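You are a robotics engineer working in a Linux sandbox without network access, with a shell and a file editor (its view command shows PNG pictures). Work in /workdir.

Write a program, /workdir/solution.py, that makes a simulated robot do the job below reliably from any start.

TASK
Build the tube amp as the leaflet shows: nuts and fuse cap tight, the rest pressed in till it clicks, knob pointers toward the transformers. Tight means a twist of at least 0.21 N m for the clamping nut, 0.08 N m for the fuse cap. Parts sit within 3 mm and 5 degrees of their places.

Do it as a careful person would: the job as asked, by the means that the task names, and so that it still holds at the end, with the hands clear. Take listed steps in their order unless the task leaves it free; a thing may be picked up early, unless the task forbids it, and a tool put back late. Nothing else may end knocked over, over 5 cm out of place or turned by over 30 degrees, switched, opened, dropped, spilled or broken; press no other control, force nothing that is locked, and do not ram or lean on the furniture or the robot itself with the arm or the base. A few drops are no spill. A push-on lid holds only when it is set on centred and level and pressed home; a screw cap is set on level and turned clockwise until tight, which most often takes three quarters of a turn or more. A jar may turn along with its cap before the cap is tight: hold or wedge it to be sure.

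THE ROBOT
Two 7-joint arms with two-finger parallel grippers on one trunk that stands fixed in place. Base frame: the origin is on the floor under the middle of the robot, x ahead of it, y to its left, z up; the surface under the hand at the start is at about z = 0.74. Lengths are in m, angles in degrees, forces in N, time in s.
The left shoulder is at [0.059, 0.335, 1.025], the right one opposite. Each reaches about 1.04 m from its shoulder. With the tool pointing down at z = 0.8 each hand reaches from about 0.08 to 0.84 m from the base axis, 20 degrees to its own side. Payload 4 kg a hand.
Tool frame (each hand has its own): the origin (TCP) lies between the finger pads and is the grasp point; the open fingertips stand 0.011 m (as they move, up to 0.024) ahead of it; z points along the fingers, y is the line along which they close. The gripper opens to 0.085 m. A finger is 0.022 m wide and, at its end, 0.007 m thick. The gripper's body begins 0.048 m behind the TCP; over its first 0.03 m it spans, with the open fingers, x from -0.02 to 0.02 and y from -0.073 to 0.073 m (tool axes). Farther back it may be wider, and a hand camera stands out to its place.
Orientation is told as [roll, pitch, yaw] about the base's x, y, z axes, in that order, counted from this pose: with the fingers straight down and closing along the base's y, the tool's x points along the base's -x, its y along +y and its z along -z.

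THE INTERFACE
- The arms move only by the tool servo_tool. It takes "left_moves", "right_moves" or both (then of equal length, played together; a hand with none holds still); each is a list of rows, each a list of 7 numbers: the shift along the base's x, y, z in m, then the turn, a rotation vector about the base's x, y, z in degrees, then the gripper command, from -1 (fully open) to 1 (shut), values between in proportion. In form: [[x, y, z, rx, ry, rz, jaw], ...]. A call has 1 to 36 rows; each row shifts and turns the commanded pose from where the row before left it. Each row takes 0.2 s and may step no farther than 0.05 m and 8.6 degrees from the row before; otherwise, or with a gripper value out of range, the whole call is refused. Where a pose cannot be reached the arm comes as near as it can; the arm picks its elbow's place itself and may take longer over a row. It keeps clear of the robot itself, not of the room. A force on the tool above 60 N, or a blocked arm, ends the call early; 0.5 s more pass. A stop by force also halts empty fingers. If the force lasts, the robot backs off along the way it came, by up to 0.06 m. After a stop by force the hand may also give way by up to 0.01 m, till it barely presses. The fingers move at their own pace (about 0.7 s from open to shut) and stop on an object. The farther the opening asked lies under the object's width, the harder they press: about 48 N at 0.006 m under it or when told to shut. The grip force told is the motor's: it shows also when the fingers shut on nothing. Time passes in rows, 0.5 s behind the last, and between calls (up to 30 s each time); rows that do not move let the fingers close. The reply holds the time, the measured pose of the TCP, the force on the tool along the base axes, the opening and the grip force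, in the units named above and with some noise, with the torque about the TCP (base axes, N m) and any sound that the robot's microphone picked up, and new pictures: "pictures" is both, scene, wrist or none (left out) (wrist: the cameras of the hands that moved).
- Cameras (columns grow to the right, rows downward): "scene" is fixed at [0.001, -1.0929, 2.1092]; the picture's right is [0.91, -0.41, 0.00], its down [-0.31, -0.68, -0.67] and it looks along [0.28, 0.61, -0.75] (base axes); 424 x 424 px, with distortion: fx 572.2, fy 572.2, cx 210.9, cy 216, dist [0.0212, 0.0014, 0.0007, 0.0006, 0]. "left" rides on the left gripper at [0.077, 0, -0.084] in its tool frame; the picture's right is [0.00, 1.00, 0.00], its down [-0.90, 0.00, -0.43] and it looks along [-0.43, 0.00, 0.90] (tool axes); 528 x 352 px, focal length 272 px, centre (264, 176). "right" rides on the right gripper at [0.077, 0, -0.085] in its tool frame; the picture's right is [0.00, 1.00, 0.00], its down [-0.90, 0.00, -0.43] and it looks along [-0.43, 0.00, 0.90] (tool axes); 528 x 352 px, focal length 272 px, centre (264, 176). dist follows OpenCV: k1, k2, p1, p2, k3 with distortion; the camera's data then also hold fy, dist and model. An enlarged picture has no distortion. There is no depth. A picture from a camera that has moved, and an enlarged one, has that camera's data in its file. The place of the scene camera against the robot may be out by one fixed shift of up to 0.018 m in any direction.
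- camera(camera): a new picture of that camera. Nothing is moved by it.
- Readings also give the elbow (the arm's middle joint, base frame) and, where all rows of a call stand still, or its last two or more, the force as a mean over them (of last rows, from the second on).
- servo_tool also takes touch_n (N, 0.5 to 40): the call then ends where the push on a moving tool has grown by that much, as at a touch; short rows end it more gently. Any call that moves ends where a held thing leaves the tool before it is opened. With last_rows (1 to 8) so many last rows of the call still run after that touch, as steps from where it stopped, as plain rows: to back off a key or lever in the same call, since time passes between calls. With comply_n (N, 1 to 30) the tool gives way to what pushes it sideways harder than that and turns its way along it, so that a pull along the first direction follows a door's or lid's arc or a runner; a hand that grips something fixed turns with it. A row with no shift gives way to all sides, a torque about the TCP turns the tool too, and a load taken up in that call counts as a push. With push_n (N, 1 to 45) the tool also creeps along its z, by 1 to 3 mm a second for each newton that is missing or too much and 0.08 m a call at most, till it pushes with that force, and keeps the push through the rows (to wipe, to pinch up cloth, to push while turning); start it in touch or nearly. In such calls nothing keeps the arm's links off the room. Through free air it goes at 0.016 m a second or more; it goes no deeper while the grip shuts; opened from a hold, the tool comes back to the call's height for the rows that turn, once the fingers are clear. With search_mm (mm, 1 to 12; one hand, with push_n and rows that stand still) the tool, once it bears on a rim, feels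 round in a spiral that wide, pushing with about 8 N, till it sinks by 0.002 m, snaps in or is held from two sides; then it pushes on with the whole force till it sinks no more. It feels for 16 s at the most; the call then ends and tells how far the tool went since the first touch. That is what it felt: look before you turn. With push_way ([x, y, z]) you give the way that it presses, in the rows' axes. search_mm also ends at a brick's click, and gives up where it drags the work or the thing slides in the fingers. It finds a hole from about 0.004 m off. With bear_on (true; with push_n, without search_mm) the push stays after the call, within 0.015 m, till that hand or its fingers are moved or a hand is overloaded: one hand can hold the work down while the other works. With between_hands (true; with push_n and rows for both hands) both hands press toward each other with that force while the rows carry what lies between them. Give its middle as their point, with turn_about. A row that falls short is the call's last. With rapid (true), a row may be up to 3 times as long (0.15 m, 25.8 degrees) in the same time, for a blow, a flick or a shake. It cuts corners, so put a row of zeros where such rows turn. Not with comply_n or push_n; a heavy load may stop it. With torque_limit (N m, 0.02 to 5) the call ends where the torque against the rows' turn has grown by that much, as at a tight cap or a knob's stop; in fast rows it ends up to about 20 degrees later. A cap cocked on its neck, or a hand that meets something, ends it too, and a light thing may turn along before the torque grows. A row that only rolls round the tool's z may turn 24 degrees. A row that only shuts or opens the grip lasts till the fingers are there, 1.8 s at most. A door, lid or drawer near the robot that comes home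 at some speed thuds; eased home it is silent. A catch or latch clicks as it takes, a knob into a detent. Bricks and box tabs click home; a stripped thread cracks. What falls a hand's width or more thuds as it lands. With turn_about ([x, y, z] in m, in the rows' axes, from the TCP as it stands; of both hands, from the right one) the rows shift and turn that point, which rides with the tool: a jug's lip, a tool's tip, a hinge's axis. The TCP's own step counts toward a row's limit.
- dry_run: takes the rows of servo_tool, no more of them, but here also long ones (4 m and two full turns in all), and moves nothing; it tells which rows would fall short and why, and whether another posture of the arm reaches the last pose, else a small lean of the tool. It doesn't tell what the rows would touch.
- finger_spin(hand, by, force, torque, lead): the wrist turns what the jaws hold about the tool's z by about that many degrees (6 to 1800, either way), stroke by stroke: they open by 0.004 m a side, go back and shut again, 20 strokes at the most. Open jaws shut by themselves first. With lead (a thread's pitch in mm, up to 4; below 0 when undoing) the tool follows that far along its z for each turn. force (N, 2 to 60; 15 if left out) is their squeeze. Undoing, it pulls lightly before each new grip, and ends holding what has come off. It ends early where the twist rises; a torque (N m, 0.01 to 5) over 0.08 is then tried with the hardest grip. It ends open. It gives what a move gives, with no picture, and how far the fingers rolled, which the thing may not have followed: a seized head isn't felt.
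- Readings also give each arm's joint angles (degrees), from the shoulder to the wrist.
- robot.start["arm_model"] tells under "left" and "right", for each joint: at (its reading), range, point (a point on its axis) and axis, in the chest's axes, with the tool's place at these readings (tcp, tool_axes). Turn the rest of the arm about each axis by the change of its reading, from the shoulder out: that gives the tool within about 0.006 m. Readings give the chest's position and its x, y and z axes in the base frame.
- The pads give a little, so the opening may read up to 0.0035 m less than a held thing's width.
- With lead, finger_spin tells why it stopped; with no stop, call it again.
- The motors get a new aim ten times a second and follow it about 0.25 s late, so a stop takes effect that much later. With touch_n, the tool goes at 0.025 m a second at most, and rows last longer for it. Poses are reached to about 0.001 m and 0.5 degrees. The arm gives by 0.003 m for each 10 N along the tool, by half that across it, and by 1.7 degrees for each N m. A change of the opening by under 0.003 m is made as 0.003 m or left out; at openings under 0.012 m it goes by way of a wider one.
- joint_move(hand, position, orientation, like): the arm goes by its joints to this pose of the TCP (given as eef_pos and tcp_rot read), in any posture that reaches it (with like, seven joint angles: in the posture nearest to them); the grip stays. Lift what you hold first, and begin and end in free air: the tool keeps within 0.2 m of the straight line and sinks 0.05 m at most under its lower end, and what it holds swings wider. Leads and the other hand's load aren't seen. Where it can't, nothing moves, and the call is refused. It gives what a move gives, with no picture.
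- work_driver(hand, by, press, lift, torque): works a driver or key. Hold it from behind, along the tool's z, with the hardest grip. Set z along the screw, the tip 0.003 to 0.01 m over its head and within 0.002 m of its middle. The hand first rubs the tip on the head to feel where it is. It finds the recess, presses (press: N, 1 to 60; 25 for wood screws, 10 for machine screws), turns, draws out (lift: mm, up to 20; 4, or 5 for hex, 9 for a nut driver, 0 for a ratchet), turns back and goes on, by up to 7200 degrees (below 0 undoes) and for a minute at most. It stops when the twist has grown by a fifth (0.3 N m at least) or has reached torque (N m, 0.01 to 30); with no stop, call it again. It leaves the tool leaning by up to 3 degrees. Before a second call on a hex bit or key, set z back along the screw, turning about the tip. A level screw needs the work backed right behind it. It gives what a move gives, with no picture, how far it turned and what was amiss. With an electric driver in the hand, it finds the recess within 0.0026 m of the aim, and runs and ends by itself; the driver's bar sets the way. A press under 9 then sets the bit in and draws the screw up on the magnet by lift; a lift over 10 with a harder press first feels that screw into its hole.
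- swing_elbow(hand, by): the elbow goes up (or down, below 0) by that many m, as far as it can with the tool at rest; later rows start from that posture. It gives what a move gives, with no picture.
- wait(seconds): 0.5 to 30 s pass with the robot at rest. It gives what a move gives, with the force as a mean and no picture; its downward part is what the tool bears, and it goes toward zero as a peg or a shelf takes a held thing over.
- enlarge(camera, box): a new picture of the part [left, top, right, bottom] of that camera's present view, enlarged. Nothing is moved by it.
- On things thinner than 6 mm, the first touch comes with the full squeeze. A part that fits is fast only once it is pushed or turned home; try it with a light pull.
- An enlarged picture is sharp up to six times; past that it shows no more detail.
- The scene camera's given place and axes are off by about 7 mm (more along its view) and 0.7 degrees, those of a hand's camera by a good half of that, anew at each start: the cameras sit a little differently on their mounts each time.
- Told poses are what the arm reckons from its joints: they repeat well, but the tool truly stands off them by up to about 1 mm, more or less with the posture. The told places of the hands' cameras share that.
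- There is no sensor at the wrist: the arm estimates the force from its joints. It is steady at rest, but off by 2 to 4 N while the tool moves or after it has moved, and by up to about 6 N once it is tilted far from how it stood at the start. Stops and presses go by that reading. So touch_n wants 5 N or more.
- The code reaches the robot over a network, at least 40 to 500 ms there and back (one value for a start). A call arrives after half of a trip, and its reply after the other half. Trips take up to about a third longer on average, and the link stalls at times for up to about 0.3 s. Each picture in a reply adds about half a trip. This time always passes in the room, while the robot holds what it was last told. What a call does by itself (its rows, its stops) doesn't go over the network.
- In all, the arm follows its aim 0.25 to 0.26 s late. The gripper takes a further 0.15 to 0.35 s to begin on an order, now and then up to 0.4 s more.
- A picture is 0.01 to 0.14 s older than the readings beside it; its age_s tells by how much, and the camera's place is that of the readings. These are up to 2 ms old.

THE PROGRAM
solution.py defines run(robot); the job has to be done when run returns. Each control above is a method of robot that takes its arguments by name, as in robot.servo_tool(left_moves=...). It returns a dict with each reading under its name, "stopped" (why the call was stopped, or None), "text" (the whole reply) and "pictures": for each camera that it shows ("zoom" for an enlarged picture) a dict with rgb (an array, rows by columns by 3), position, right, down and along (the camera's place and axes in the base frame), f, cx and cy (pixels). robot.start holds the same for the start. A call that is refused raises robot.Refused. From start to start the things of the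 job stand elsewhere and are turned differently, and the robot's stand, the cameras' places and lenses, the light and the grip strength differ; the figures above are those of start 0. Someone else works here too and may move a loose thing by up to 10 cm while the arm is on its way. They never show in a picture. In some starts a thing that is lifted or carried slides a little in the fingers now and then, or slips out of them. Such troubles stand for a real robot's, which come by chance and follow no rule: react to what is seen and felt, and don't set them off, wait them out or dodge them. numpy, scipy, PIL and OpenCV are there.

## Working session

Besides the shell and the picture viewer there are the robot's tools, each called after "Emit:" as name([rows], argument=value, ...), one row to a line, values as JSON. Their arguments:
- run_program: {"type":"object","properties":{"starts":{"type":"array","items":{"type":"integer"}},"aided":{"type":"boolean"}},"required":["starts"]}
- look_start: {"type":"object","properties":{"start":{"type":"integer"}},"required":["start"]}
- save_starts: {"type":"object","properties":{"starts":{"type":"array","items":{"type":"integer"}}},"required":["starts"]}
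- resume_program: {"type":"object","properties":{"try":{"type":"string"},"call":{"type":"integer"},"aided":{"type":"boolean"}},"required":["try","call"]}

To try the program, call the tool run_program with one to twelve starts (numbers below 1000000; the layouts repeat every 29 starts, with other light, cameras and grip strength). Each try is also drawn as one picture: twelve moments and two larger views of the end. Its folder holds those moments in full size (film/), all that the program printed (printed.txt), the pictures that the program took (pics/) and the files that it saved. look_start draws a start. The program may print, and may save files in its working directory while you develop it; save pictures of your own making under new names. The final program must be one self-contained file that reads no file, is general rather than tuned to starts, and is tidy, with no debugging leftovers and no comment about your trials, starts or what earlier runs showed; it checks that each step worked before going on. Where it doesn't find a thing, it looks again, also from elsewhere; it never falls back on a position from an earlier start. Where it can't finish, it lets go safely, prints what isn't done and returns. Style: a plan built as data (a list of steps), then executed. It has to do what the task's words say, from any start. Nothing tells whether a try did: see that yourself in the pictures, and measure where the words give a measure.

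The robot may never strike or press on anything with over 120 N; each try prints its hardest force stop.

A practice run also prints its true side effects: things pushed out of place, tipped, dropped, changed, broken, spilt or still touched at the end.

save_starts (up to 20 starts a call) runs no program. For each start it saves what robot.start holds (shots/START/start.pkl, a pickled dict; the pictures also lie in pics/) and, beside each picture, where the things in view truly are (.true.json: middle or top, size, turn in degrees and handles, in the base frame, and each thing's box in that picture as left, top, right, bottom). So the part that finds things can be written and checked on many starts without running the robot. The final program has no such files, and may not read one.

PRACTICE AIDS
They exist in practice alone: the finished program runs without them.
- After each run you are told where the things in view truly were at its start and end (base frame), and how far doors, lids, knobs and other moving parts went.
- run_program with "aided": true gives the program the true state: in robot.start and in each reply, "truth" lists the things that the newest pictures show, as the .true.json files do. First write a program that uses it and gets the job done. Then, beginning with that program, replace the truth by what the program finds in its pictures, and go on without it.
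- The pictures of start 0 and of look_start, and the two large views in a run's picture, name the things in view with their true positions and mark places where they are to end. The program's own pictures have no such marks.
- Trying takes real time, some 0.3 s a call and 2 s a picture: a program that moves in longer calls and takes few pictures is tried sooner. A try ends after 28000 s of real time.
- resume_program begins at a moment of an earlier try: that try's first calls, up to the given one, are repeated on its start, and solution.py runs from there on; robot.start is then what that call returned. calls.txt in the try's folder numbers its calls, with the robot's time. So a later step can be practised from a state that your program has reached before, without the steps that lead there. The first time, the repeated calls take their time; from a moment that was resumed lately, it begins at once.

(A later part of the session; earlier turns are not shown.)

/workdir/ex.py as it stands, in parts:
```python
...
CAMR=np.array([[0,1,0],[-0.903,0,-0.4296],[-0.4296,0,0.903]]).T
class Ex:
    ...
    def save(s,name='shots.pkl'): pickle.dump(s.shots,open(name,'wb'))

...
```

View /tmp/g_power_tube.png

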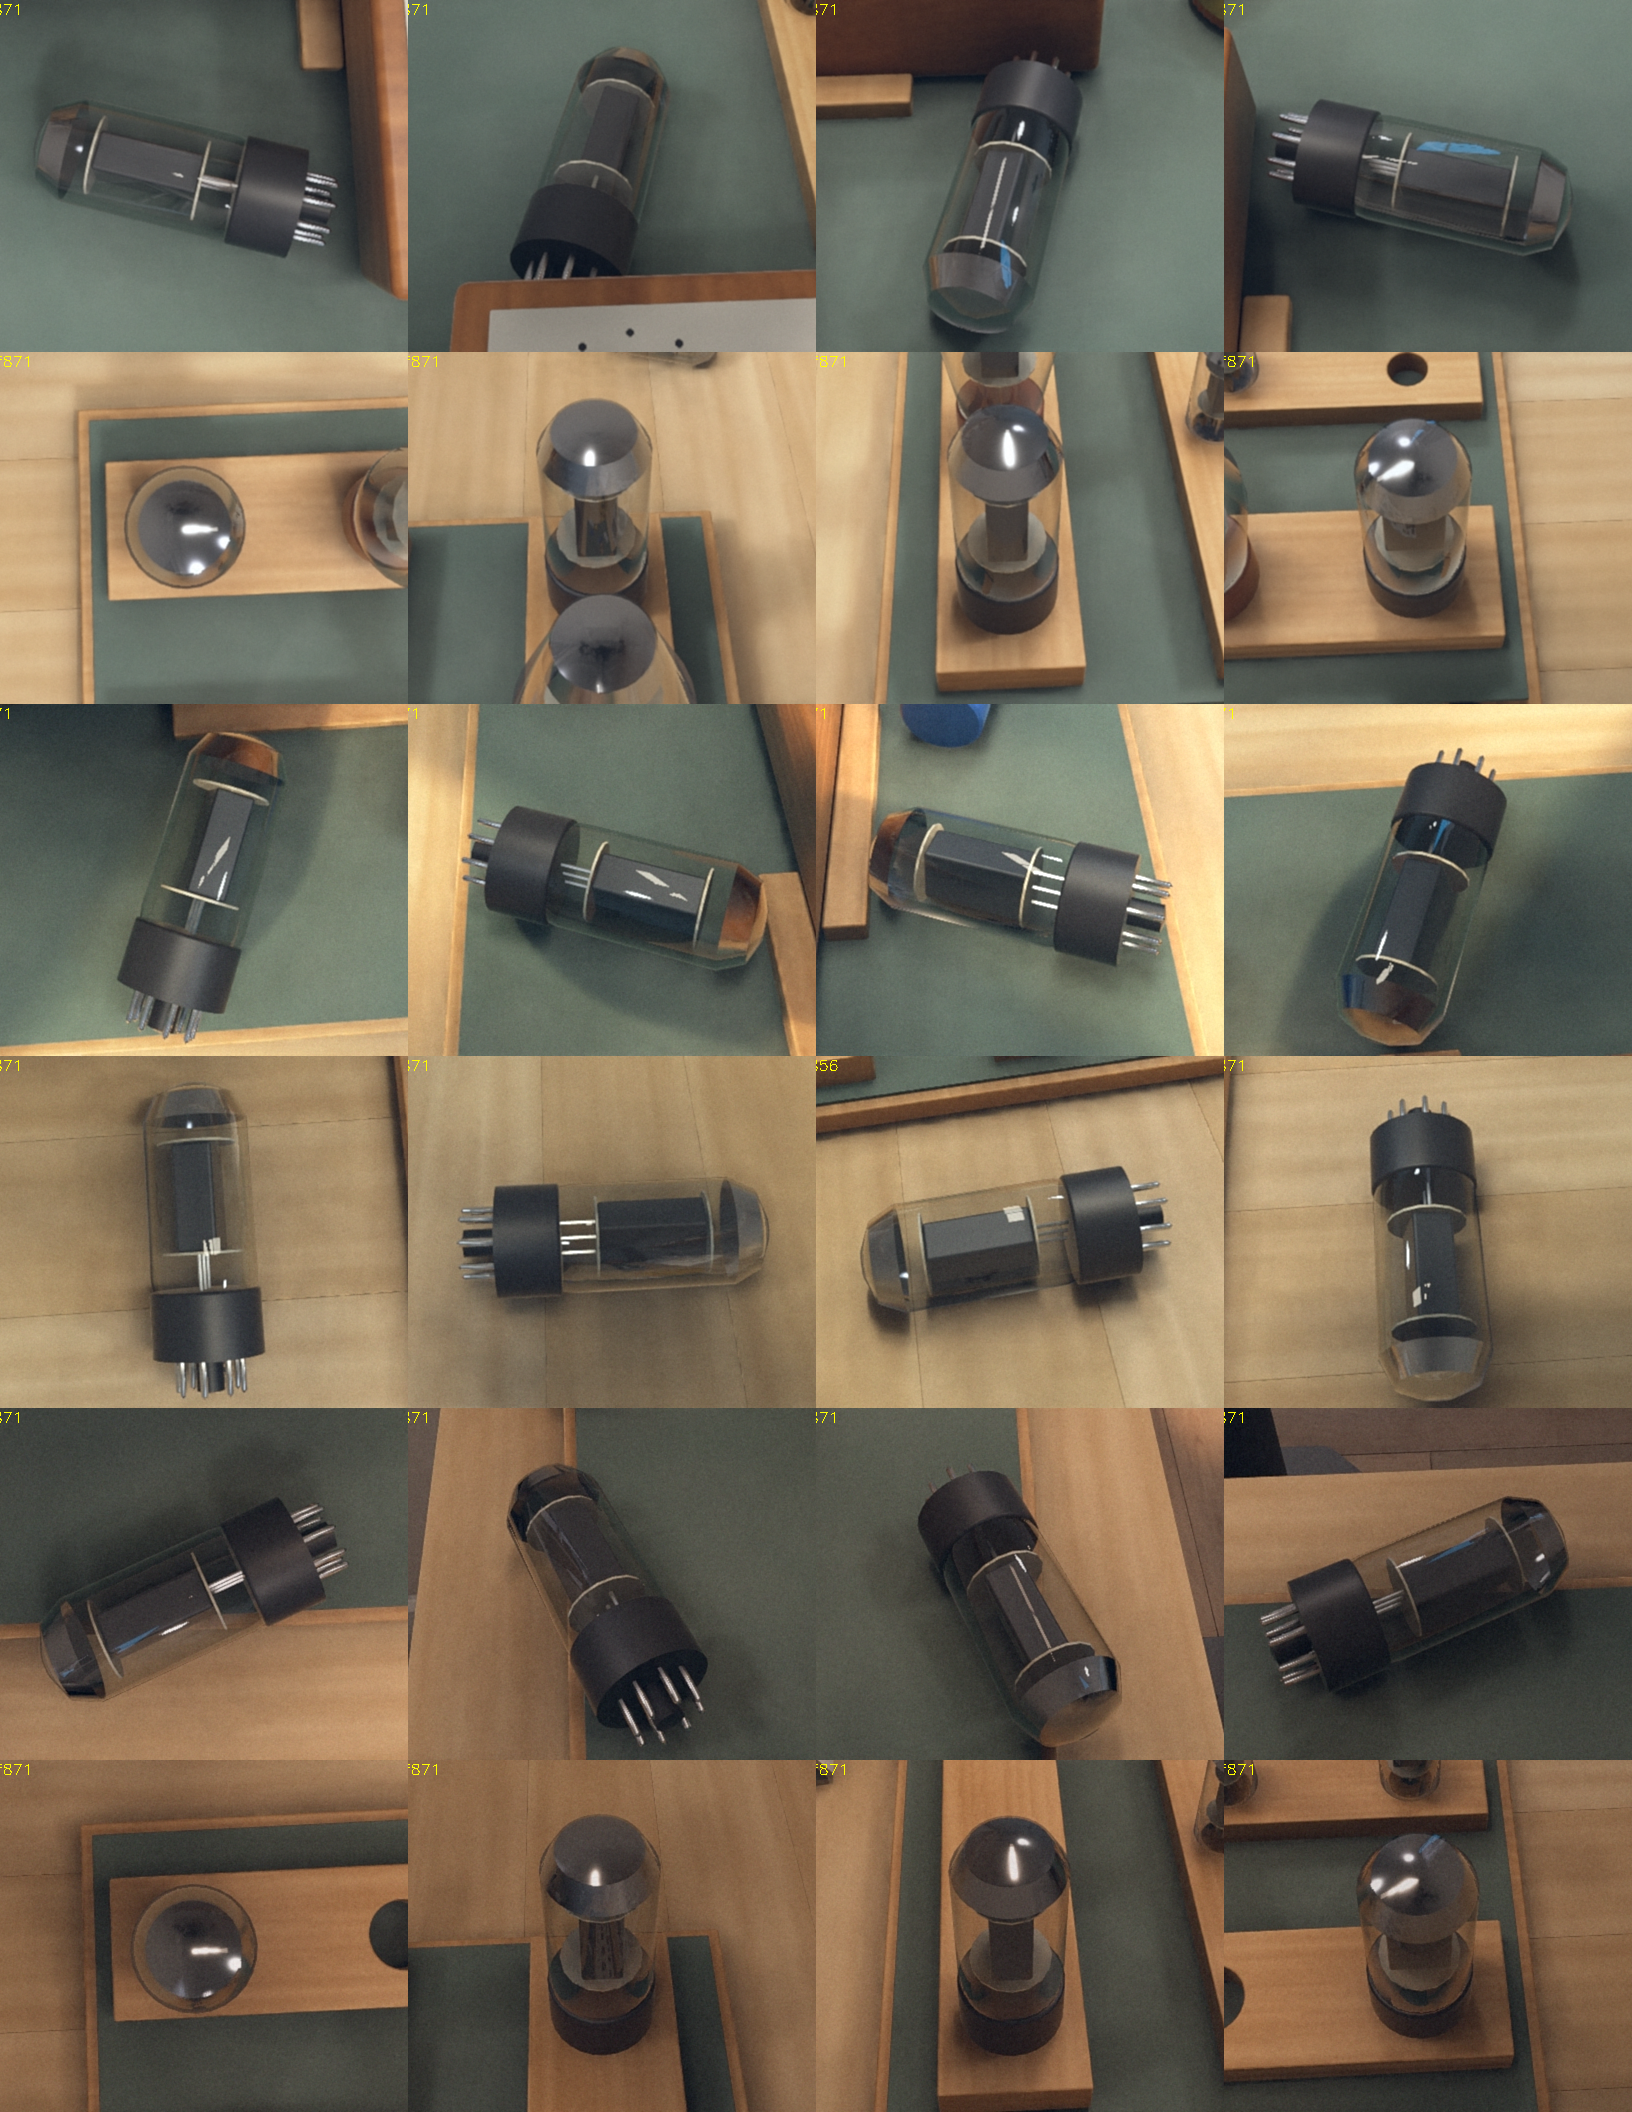

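View /tmp/g_small_tube.png

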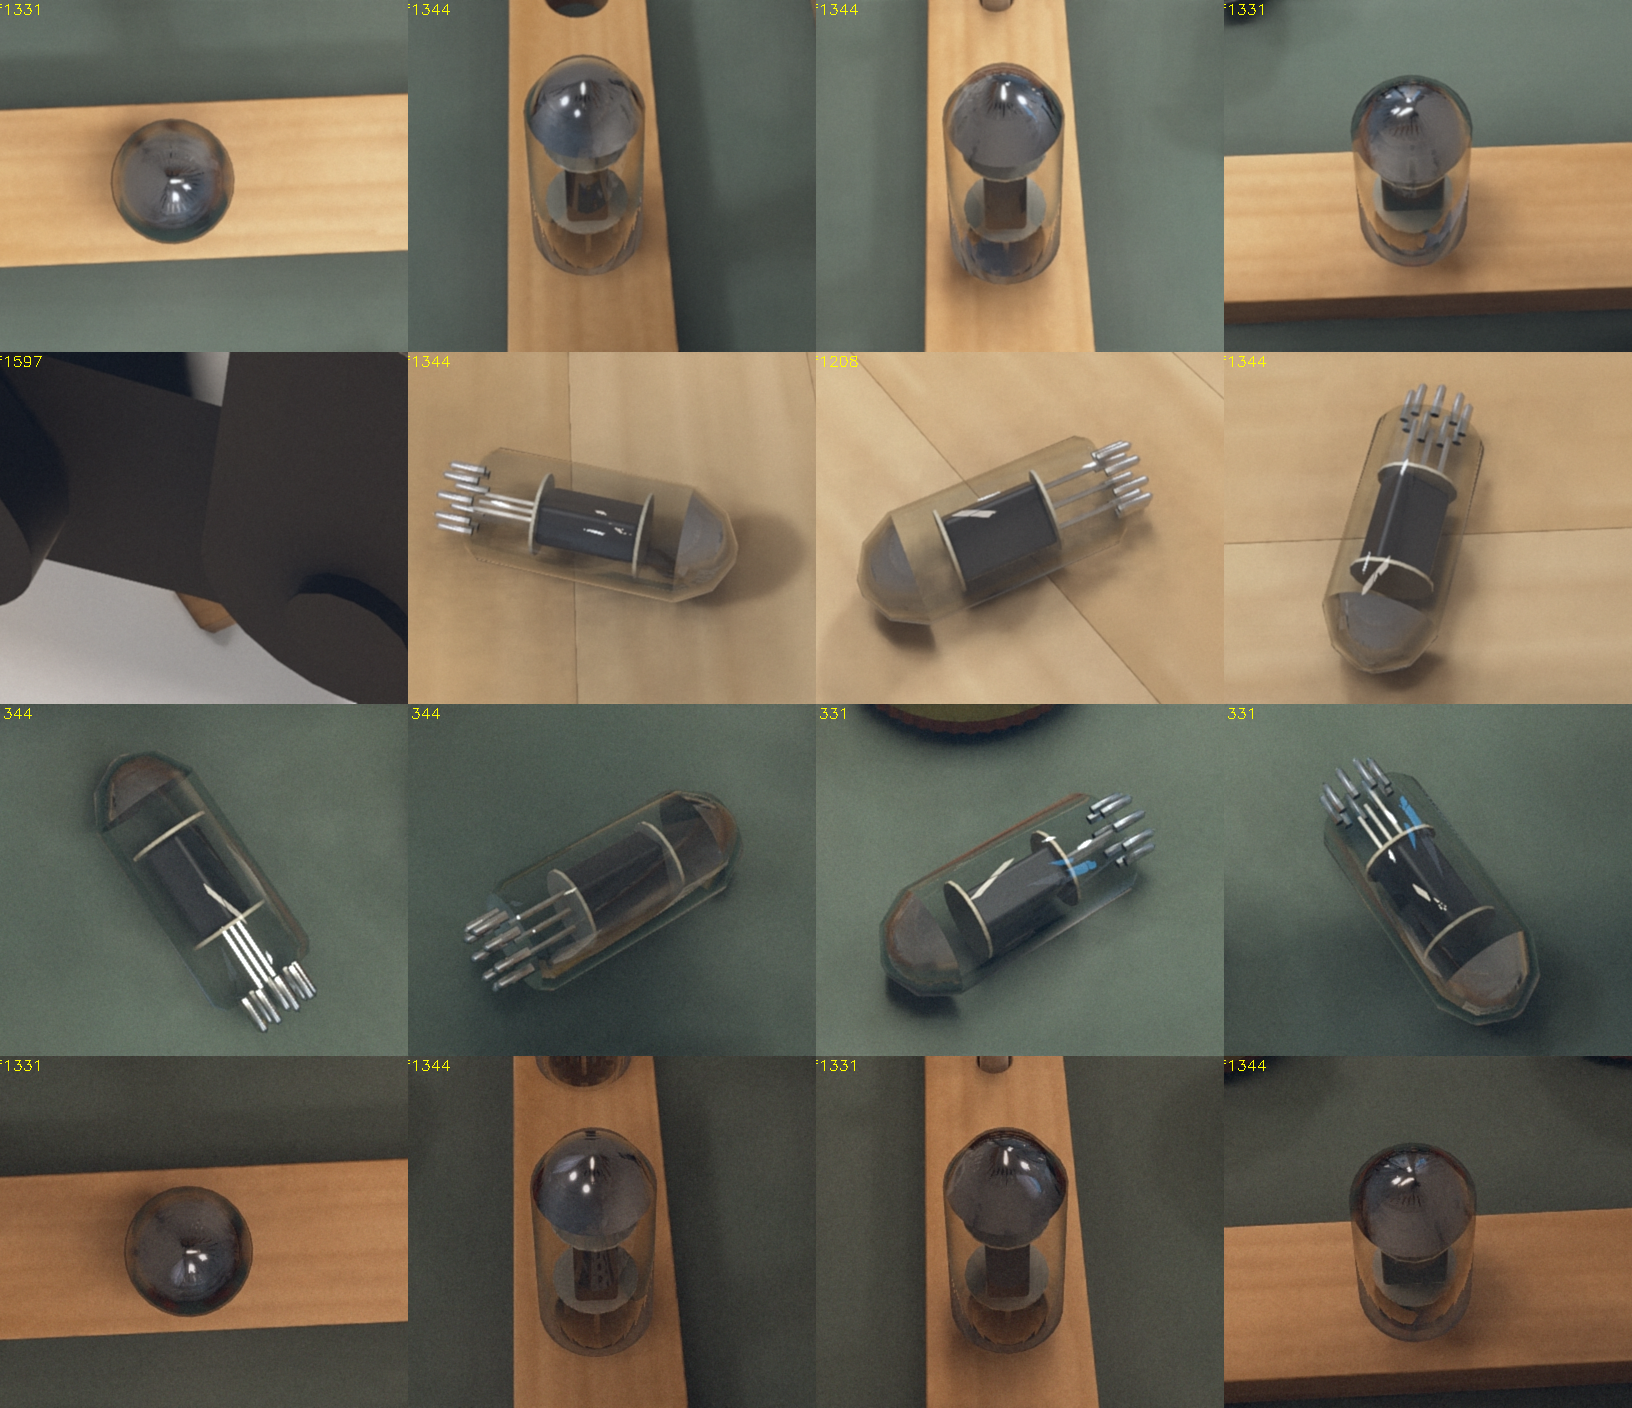

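View /tmp/g_clamping_nut.png

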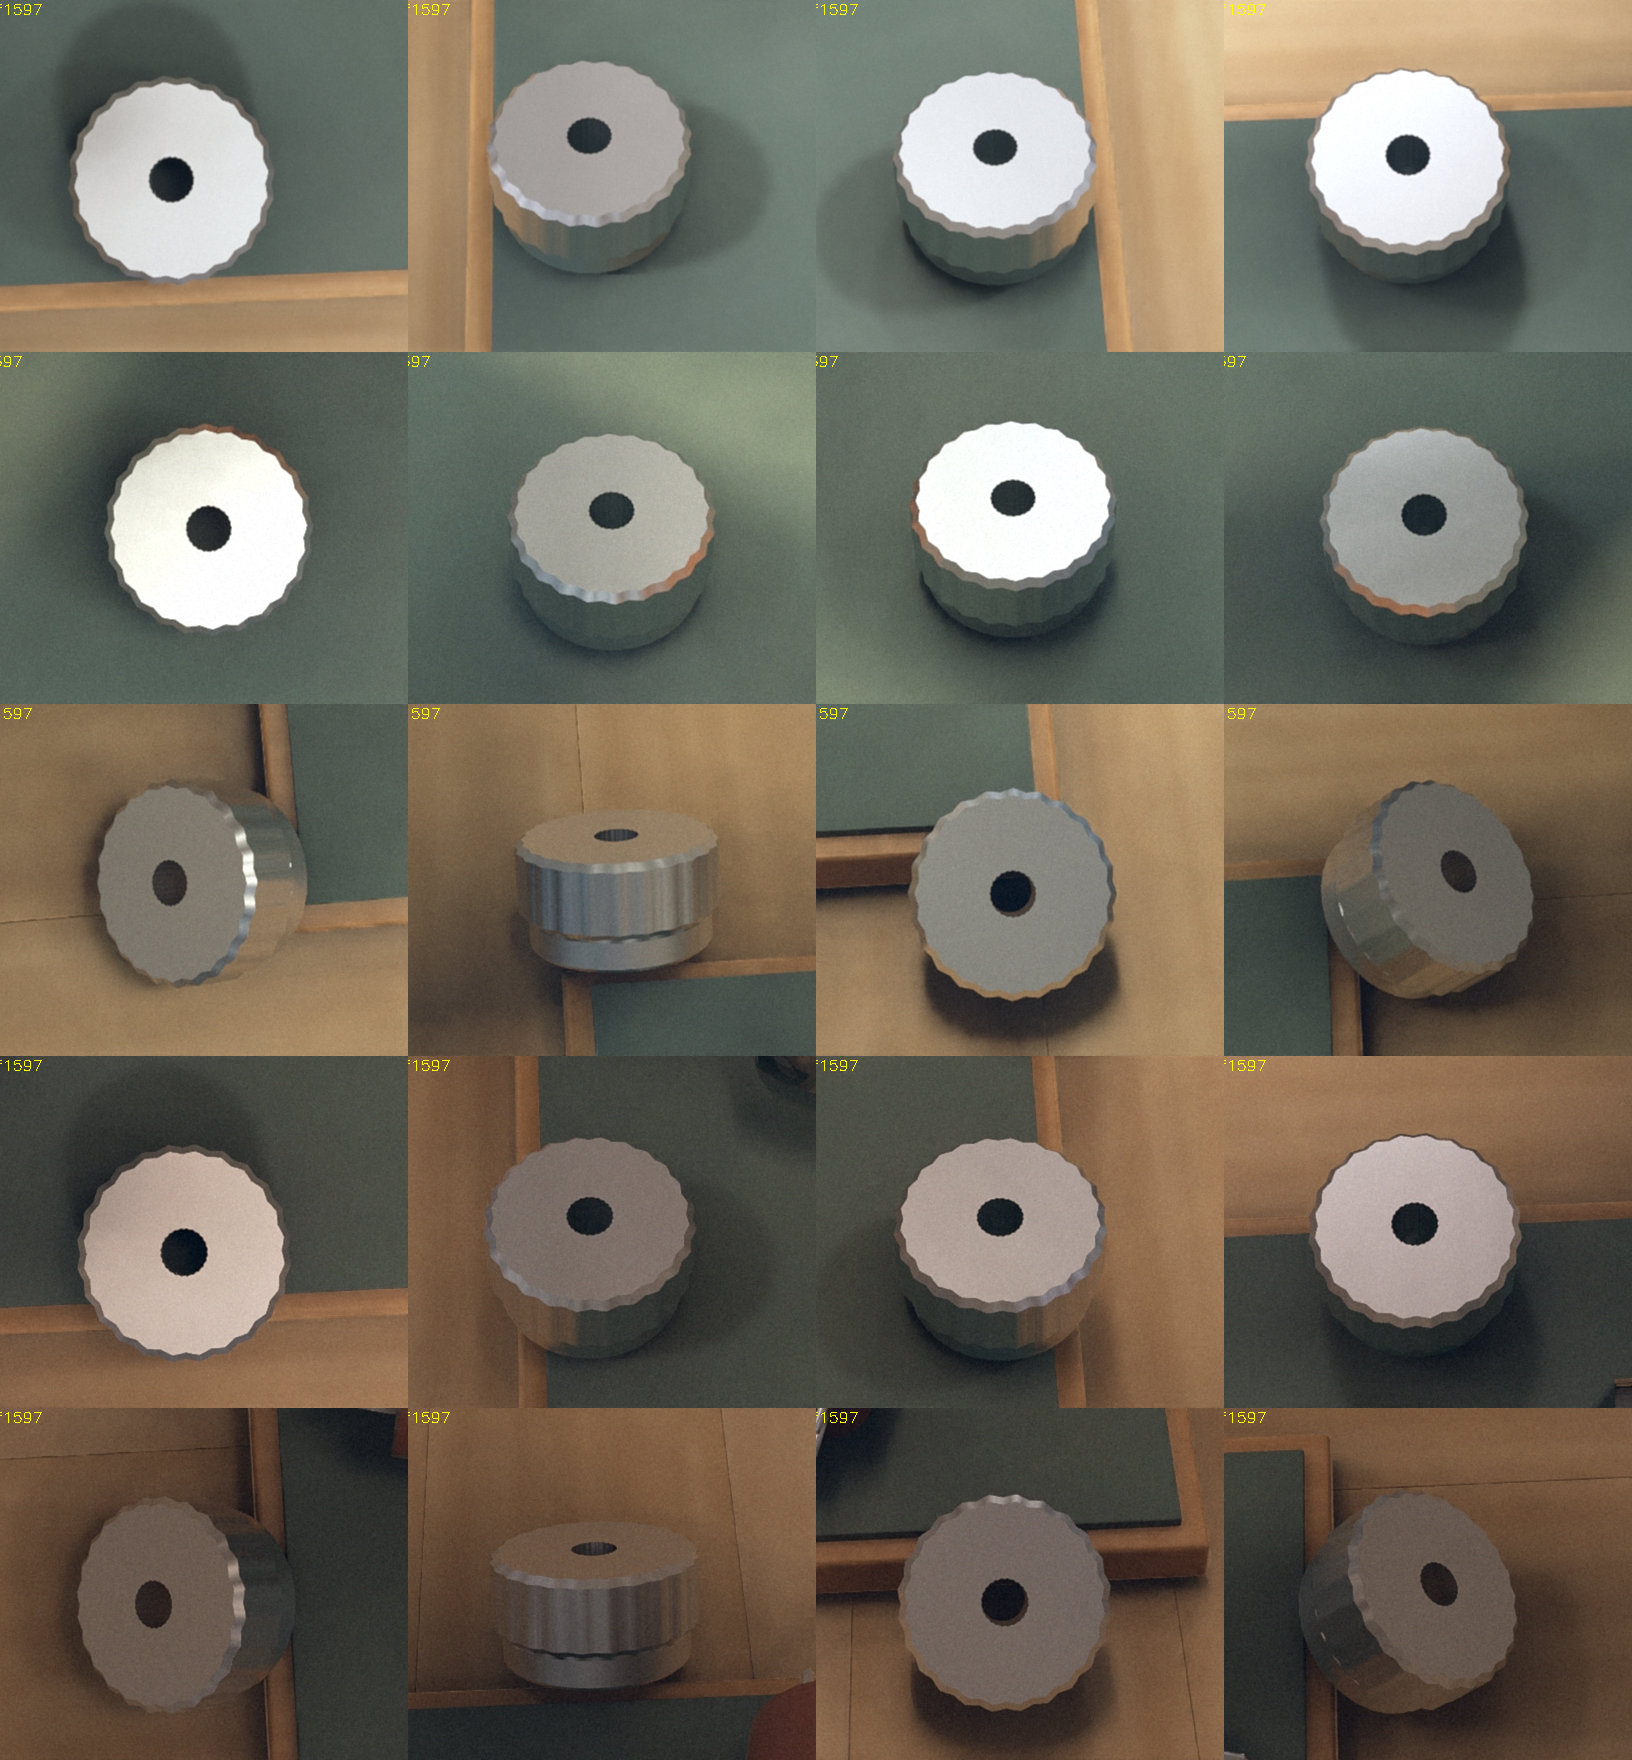

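```bash
cd /workdir; python3 - <<'EOF'
import cv2,numpy as np
def rows(n,idx): 
    im=cv2.imread(f'/tmp/g_{n}.png'); return [im[i*352:(i+1)*352] for i in idx]
cv2.imwrite('/tmp/m.png',np.vstack(rows('rectifier_tube',[1,2])+rows('tube_shield',[0,1])+rows('can_capacitor',[0,1])))
cv2.imwrite('/tmp/m2.png',np.vstack(rows('pointer_knob',[0,1,2])+rows('ring_transformer',[0,2])+rows('cartridge_fuse',[0])))
EOF
```

```text
(no output)
```

View /tmp/m.png

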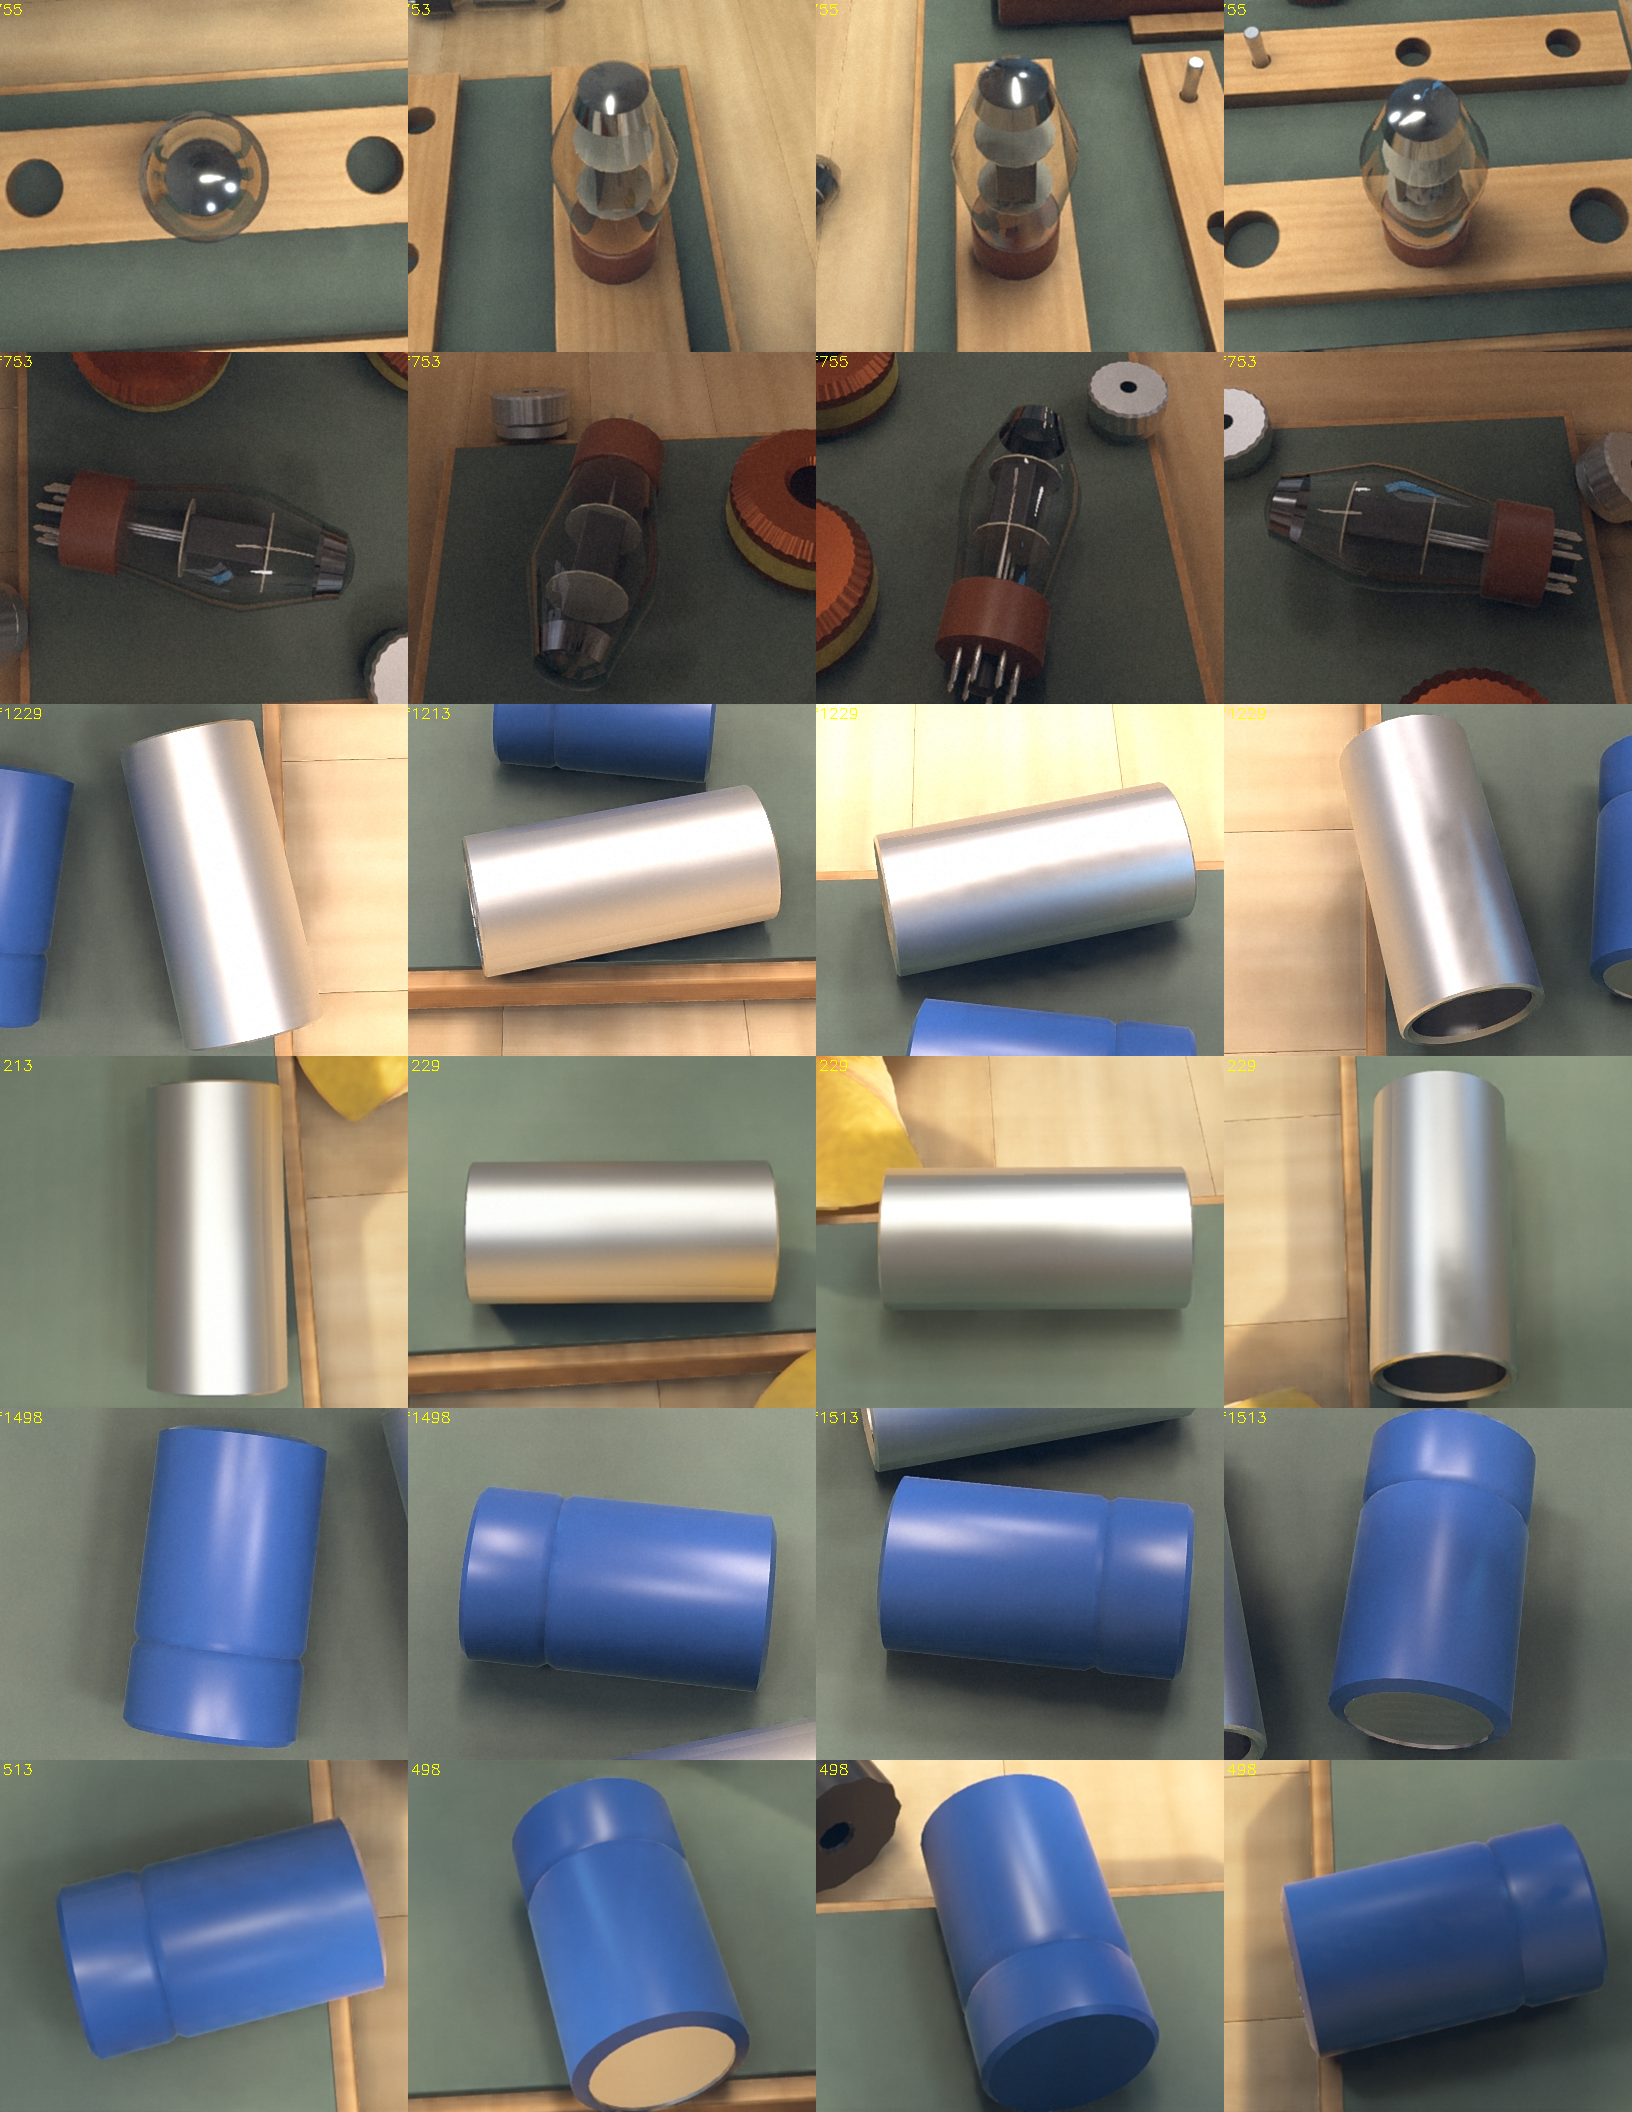

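View /tmp/m2.png

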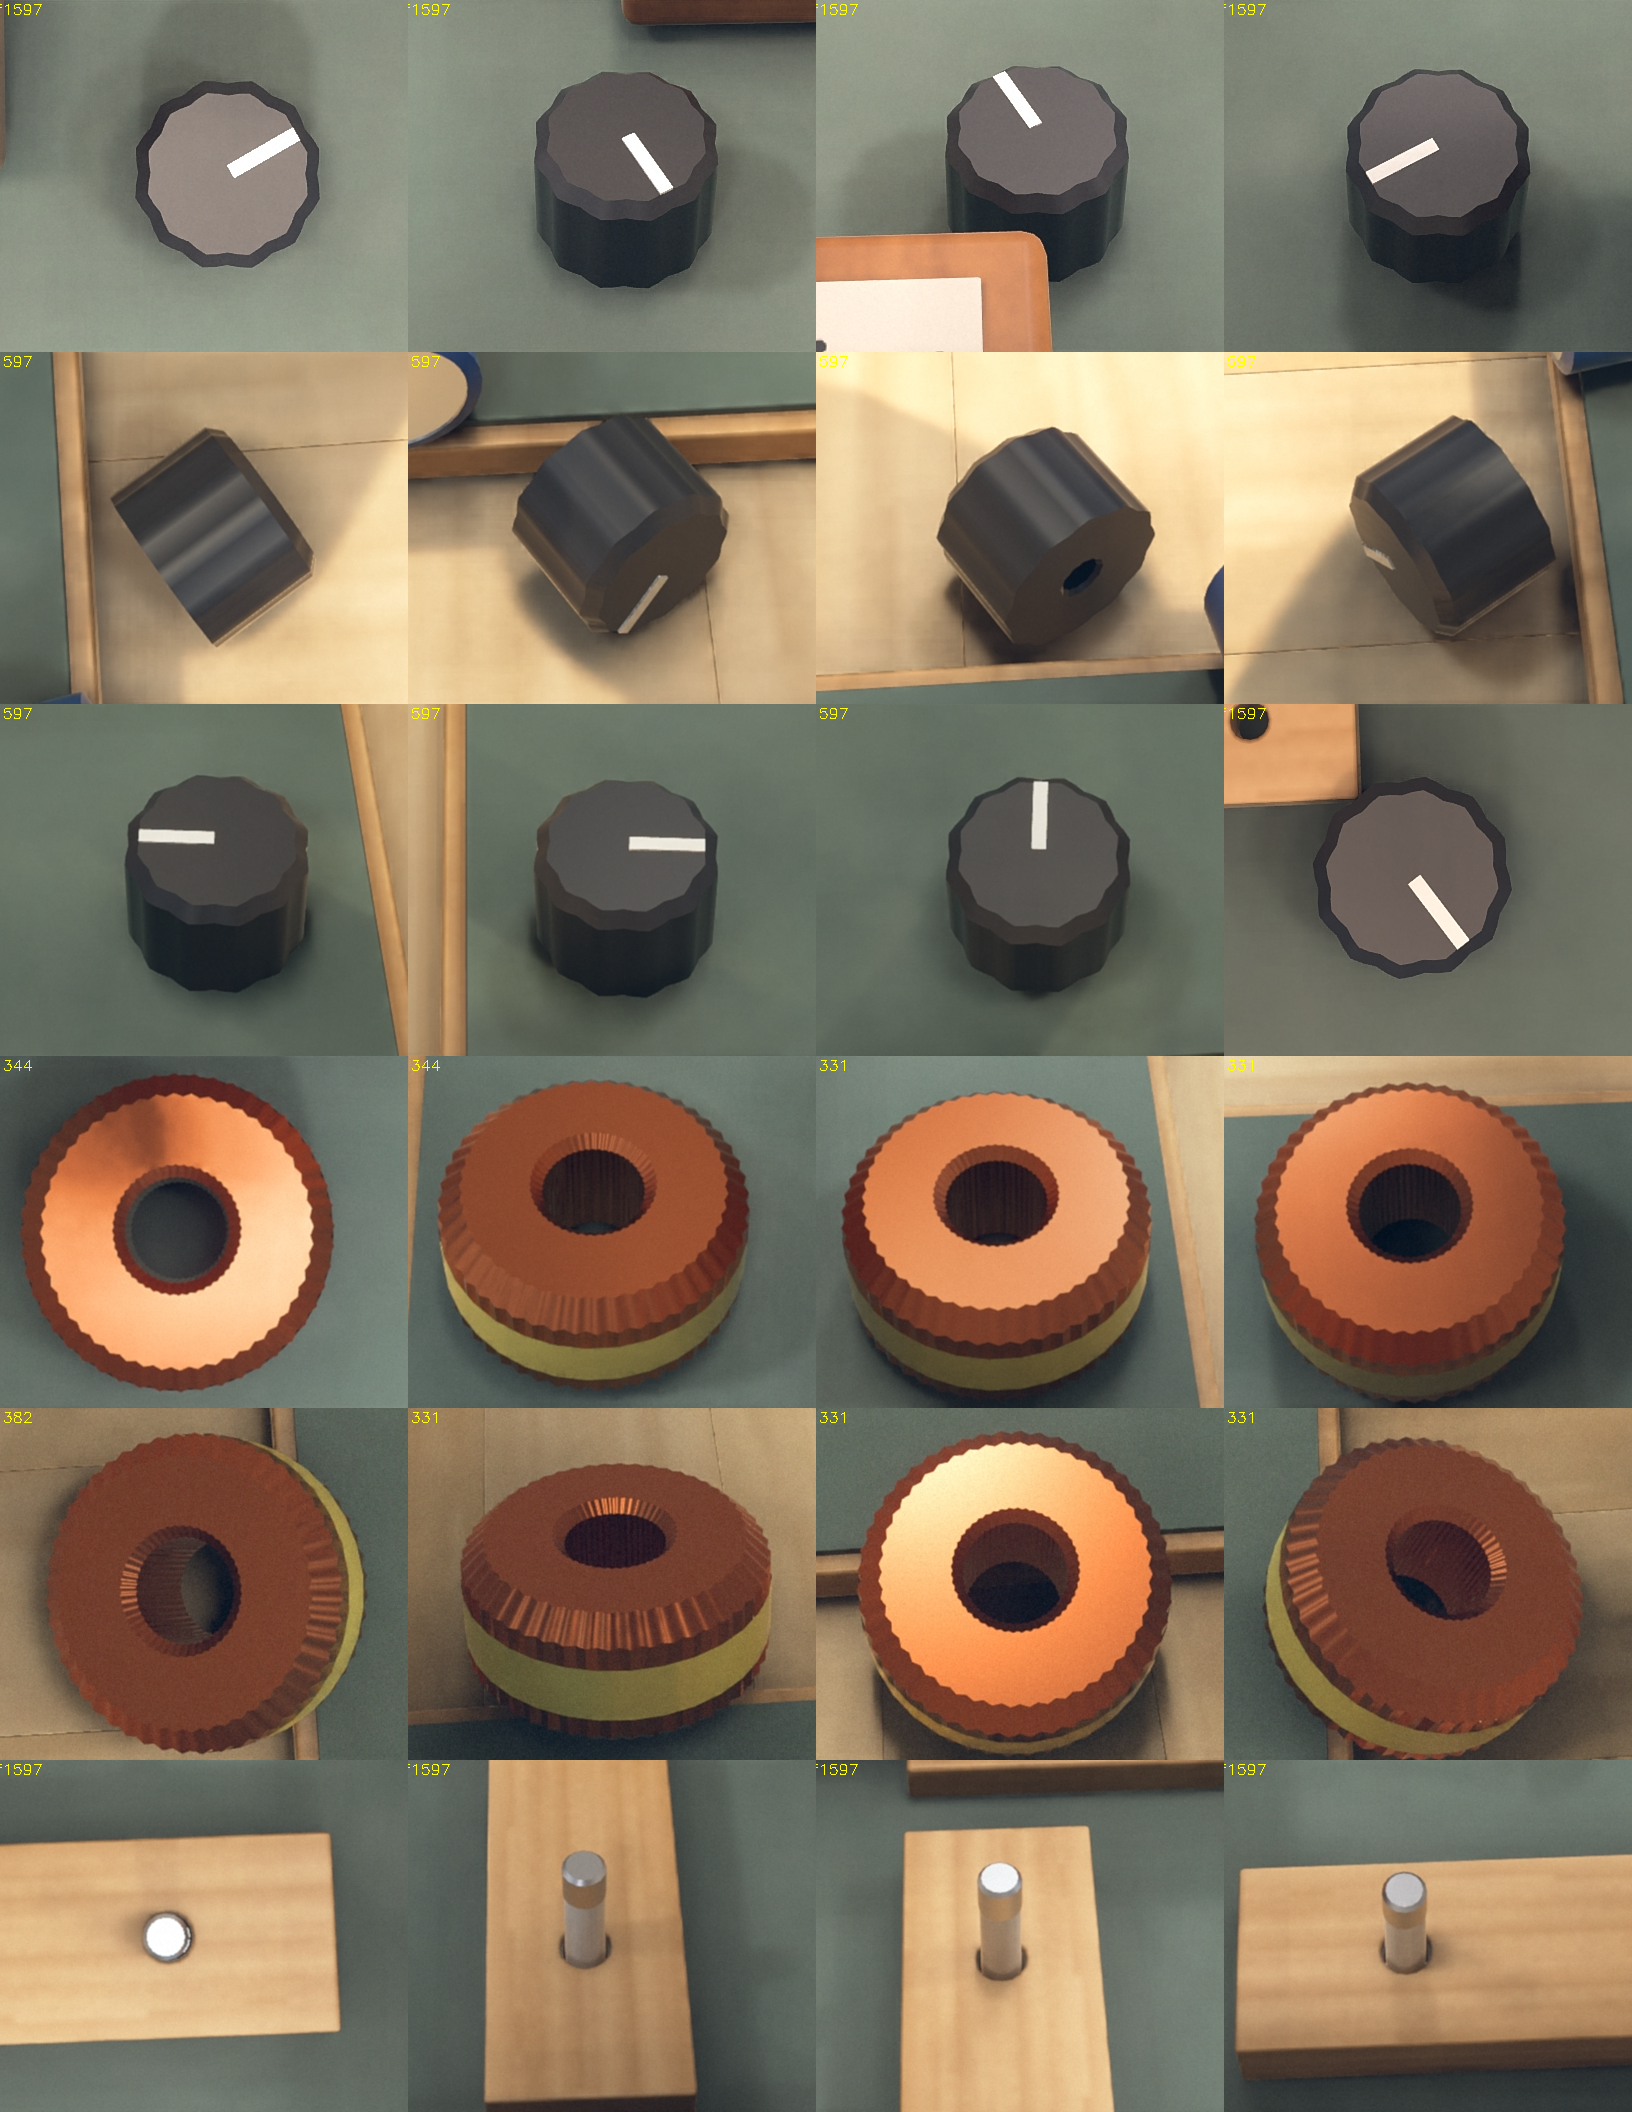

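```bash
cd /workdir; python3 - <<'EOF'
import pickle
S=pickle.load(open('runs/006_start14/shots.pkl','rb'))
for i in (0,1,2,3,20,30,40):
    print(i,S[i]['tag'],len(S[i]['truth']),[(t['name'],t.get('box')) for t in S[i]['truth'] if 'box' in t])
N={}
for st in (14,8,17):
  for d in pickle.load(open(f'runs/006_start{st}/shots.pkl','rb')):
    for t in d['truth']:
        if t['name'] in('fuse cap','lamp jewel','bridging link'): N[st,t['name']]=t
for k,v in N.items(): print(k,v)
EOF
head -30 runs/006_start14/calls.txt; ls runs/006_start14/pics | head; du -sh runs/*
```

```text
0 ov 16 []
1 ov 16 []
2 ring transformer 16 []
3 ring transformer 16 []
20 small tube 16 []
30 small tube 16 []
40 can capacitor 16 []
1 15.2 s joint_move
2 30.5 s joint_move
3 30.9 s camera
4 31.6 s camera
5 46.5 s joint_move
6 46.9 s enlarge
7 54.2 s joint_move
8 54.6 s enlarge
9 63.0 s joint_move
10 63.4 s enlarge
11 68.4 s joint_move
12 68.8 s enlarge
13 80.2 s joint_move
14 80.6 s enlarge
15 88.0 s joint_move
16 88.4 s enlarge
17 96.0 s joint_move
18 96.5 s enlarge
19 101.0 s joint_move
20 101.4 s enlarge
21 112.3 s joint_move
22 112.7 s enlarge
23 120.0 s joint_move
24 120.4 s enlarge
25 128.3 s joint_move
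26 128.7 s enlarge
27 133.2 s joint_move
28 133.7 s enlarge
29 143.9 s joint_move
30 144.3 s enlarge
000_left.json
000_left.png
000_right.json
000_right.png
000_scene.json
000_scene.png
005_right.json
005_right.png
006_left.json
006_left.png
5.5M	runs/003_start14
8.0M	runs/004_start14
36M	runs/005_start14
40M	runs/006_start14
41M	runs/006_start17
46M	runs/006_start8
```

```bash
cd /workdir; cat > tools/ba0.py <<'EOF'
import sys;sys.path.insert(0,'/workdir')
from ex import *
import cv2
from scipy.optimize import least_squares
np.set_printoptions(precision=4,suppress=True)
S=pickle.load(open('runs/005_start14/shots.pkl','rb'))
def camR(d):
    U,_,V=np.linalg.svd(np.array([d['right'],d['down'],d['along']]).T); return U@V
for d in S[::5]:
    print(d['tR'].T@(d['position']-d['tp']), Rot.from_matrix(CAMR.T@d['tR'].T@camR(d)).as_rotvec(degrees=True))
def ortho(d,z,x0,y0,res,n,m,c=np.zeros(6)):
    R=camR(d); p=d['position']+R@c[:3]; R=R@Rot.from_rotvec(c[3:]).as_matrix()
    K=np.array([[d['f'],0,d['cx']-.5],[0,d['f'],d['cy']-.5],[0,0,1]])
    H=K@R.T@np.array([[0,-res,x0-p[0]],[-res,0,y0-p[1]],[0,0,z-p[2]]])
    return cv2.warpPerspective(d['rgb'],H,(n,m),flags=cv2.WARP_INVERSE_MAP|cv2.INTER_LINEAR),H
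if __name__=='__main__':
    sift=cv2.SIFT_create(contrastThreshold=0.03)
    F=[]
    for i,d in enumerate(S):
        if d['tag']!='chz' or i//5 in(4,5): continue
        o,H=ortho(d,0.79,0.58,0.1,0.00025,1400,1000)
        k,de=sift.detectAndCompute(cv2.cvtColor(o,cv2.COLOR_RGB2GRAY),None)
        if not k: continue
        q=np.array([a.pt for a in k]); uv=np.c_[q,np.ones(len(q))]@H.T; uv=uv[:,:2]/uv[:,2:]+.5
        ok=(uv[:,0]>10)&(uv[:,0]<518)&(uv[:,1]>10)&(uv[:,1]<342)
        if ok.sum()>3:F.append((i,q[ok],uv[ok],de[ok],np.array([a.angle for a in k])[ok]))
    M=[]
    for a in F:
        for b in F:
            if a[0]//5>=b[0]//5: continue
            D=np.linalg.norm(a[3][:,None]-b[3][None],axis=2)+1e4*(np.linalg.norm(a[1][:,None]-b[1][None],axis=2)>50)+1e4*(np.abs((a[4][:,None]-b[4][None]+180)%360-180)>12)
            for i in range(len(D)):
                j=D[i].argmin()
                if D[i,j]<130 and np.sort(D[i])[1]>D[i,j]*1.4: M.append((a[0],b[0],*a[2][i],*b[2][j]))
    M=np.array(M);print(len(M))
    Rs=np.array([camR(d) for d in S]);Ps=np.array([d['position'] for d in S]);Ks=np.array([[d['f'],d['cx'],d['cy']] for d in S])
    def hit(i,uv,x):
        i=i.astype(int);v=np.c_[(uv-Ks[i,1:])/Ks[i,:1]/(1+x[7]),np.ones(len(i))]@Rot.from_rotvec(x[3:6]).as_matrix().T
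        v=np.einsum('nij,nj->ni',Rs[i],v);p=Ps[i]+Rs[i]@x[:3]
        return (p+v*((x[6]-p[:,2])/v[:,2])[:,None])[:,:2]
    f=lambda x:np.r_[(hit(M[:,0],M[:,2:4],x)-hit(M[:,1],M[:,4:6],x)).ravel()*1000,x[7]*1e4]
    x=np.r_[np.zeros(6),0.79,0]
    for s in (2,0.5,0.2): x=least_squares(f,x,loss='cauchy',f_scale=s,x_scale=0.001).x
    print(x,np.percentile(np.abs(f(x)),[25,50,75,90]))
    np.save('/tmp/cal14L.npy',x)
    e=f(x)[:-1].reshape(-1,2)
    for a in range(8):
        for b in range(8):
            m=(M[:,0]//5==a)&(M[:,1]//5==b)
            if m.sum()>5: print(a,b,m.sum(),np.median(e[m],0))
    acc=0;w=0
    for d in S[1:5]:
        o,_=ortho(d,x[6],0.55,0.075,0.0002,1500,950,x[:6]);m=(o.sum(2,keepdims=True)>0);acc=np.maximum(acc,o)
    cv2.imwrite('/tmp/m.png',acc[:,:,::-1])
EOF
python3 tools/ba0.py
```

```text
[ 0.0758  0.0007 -0.084 ] [-0.0498 -0.1121 -0.1176]
[ 0.0761  0.0006 -0.0844] [-0.0772  0.0459 -0.0326]
[ 0.076   0.0003 -0.0845] [-0.0794  0.0166 -0.1071]
[ 0.0755 -0.0003 -0.0844] [0.1394 0.1048 0.0543]
[ 0.0752  0.0004 -0.0843] [-0.0438  0.102  -0.0746]
[ 0.076   0.0003 -0.0847] [-0.0763  0.029  -0.1162]
[ 0.0762  0.0005 -0.0847] [-0.0623 -0.0882  0.0215]
[ 0.0758 -0.0001 -0.0848] [ 0.078   0.2281 -0.1564]
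2856
[-0.0037  0.0003  0.0111 -0.0004 -0.0012  0.0007  0.8007 -0.    ] [0.0886 0.3069 0.4785 0.6748]
0 1 321 [ 0.3664 -0.3223]
0 2 257 [ 0.5712 -0.076 ]
0 3 154 [-0.014   0.3293]
0 6 266 [-0.0088  0.0575]
0 7 207 [-0.0209  0.091 ]
1 2 248 [0.172  0.2751]
1 3 126 [-0.3877  0.6843]
1 6 222 [-0.3499  0.3924]
1 7 212 [-0.3868  0.4311]
2 3 148 [-0.6593  0.4414]
2 6 207 [-0.5734  0.1239]
2 7 138 [-0.6371  0.1549]
3 6 111 [ 0.0388 -0.2856]
3 7 91 [-0.0196 -0.2024]
6 7 148 [-0.0372 -0.0029]
```

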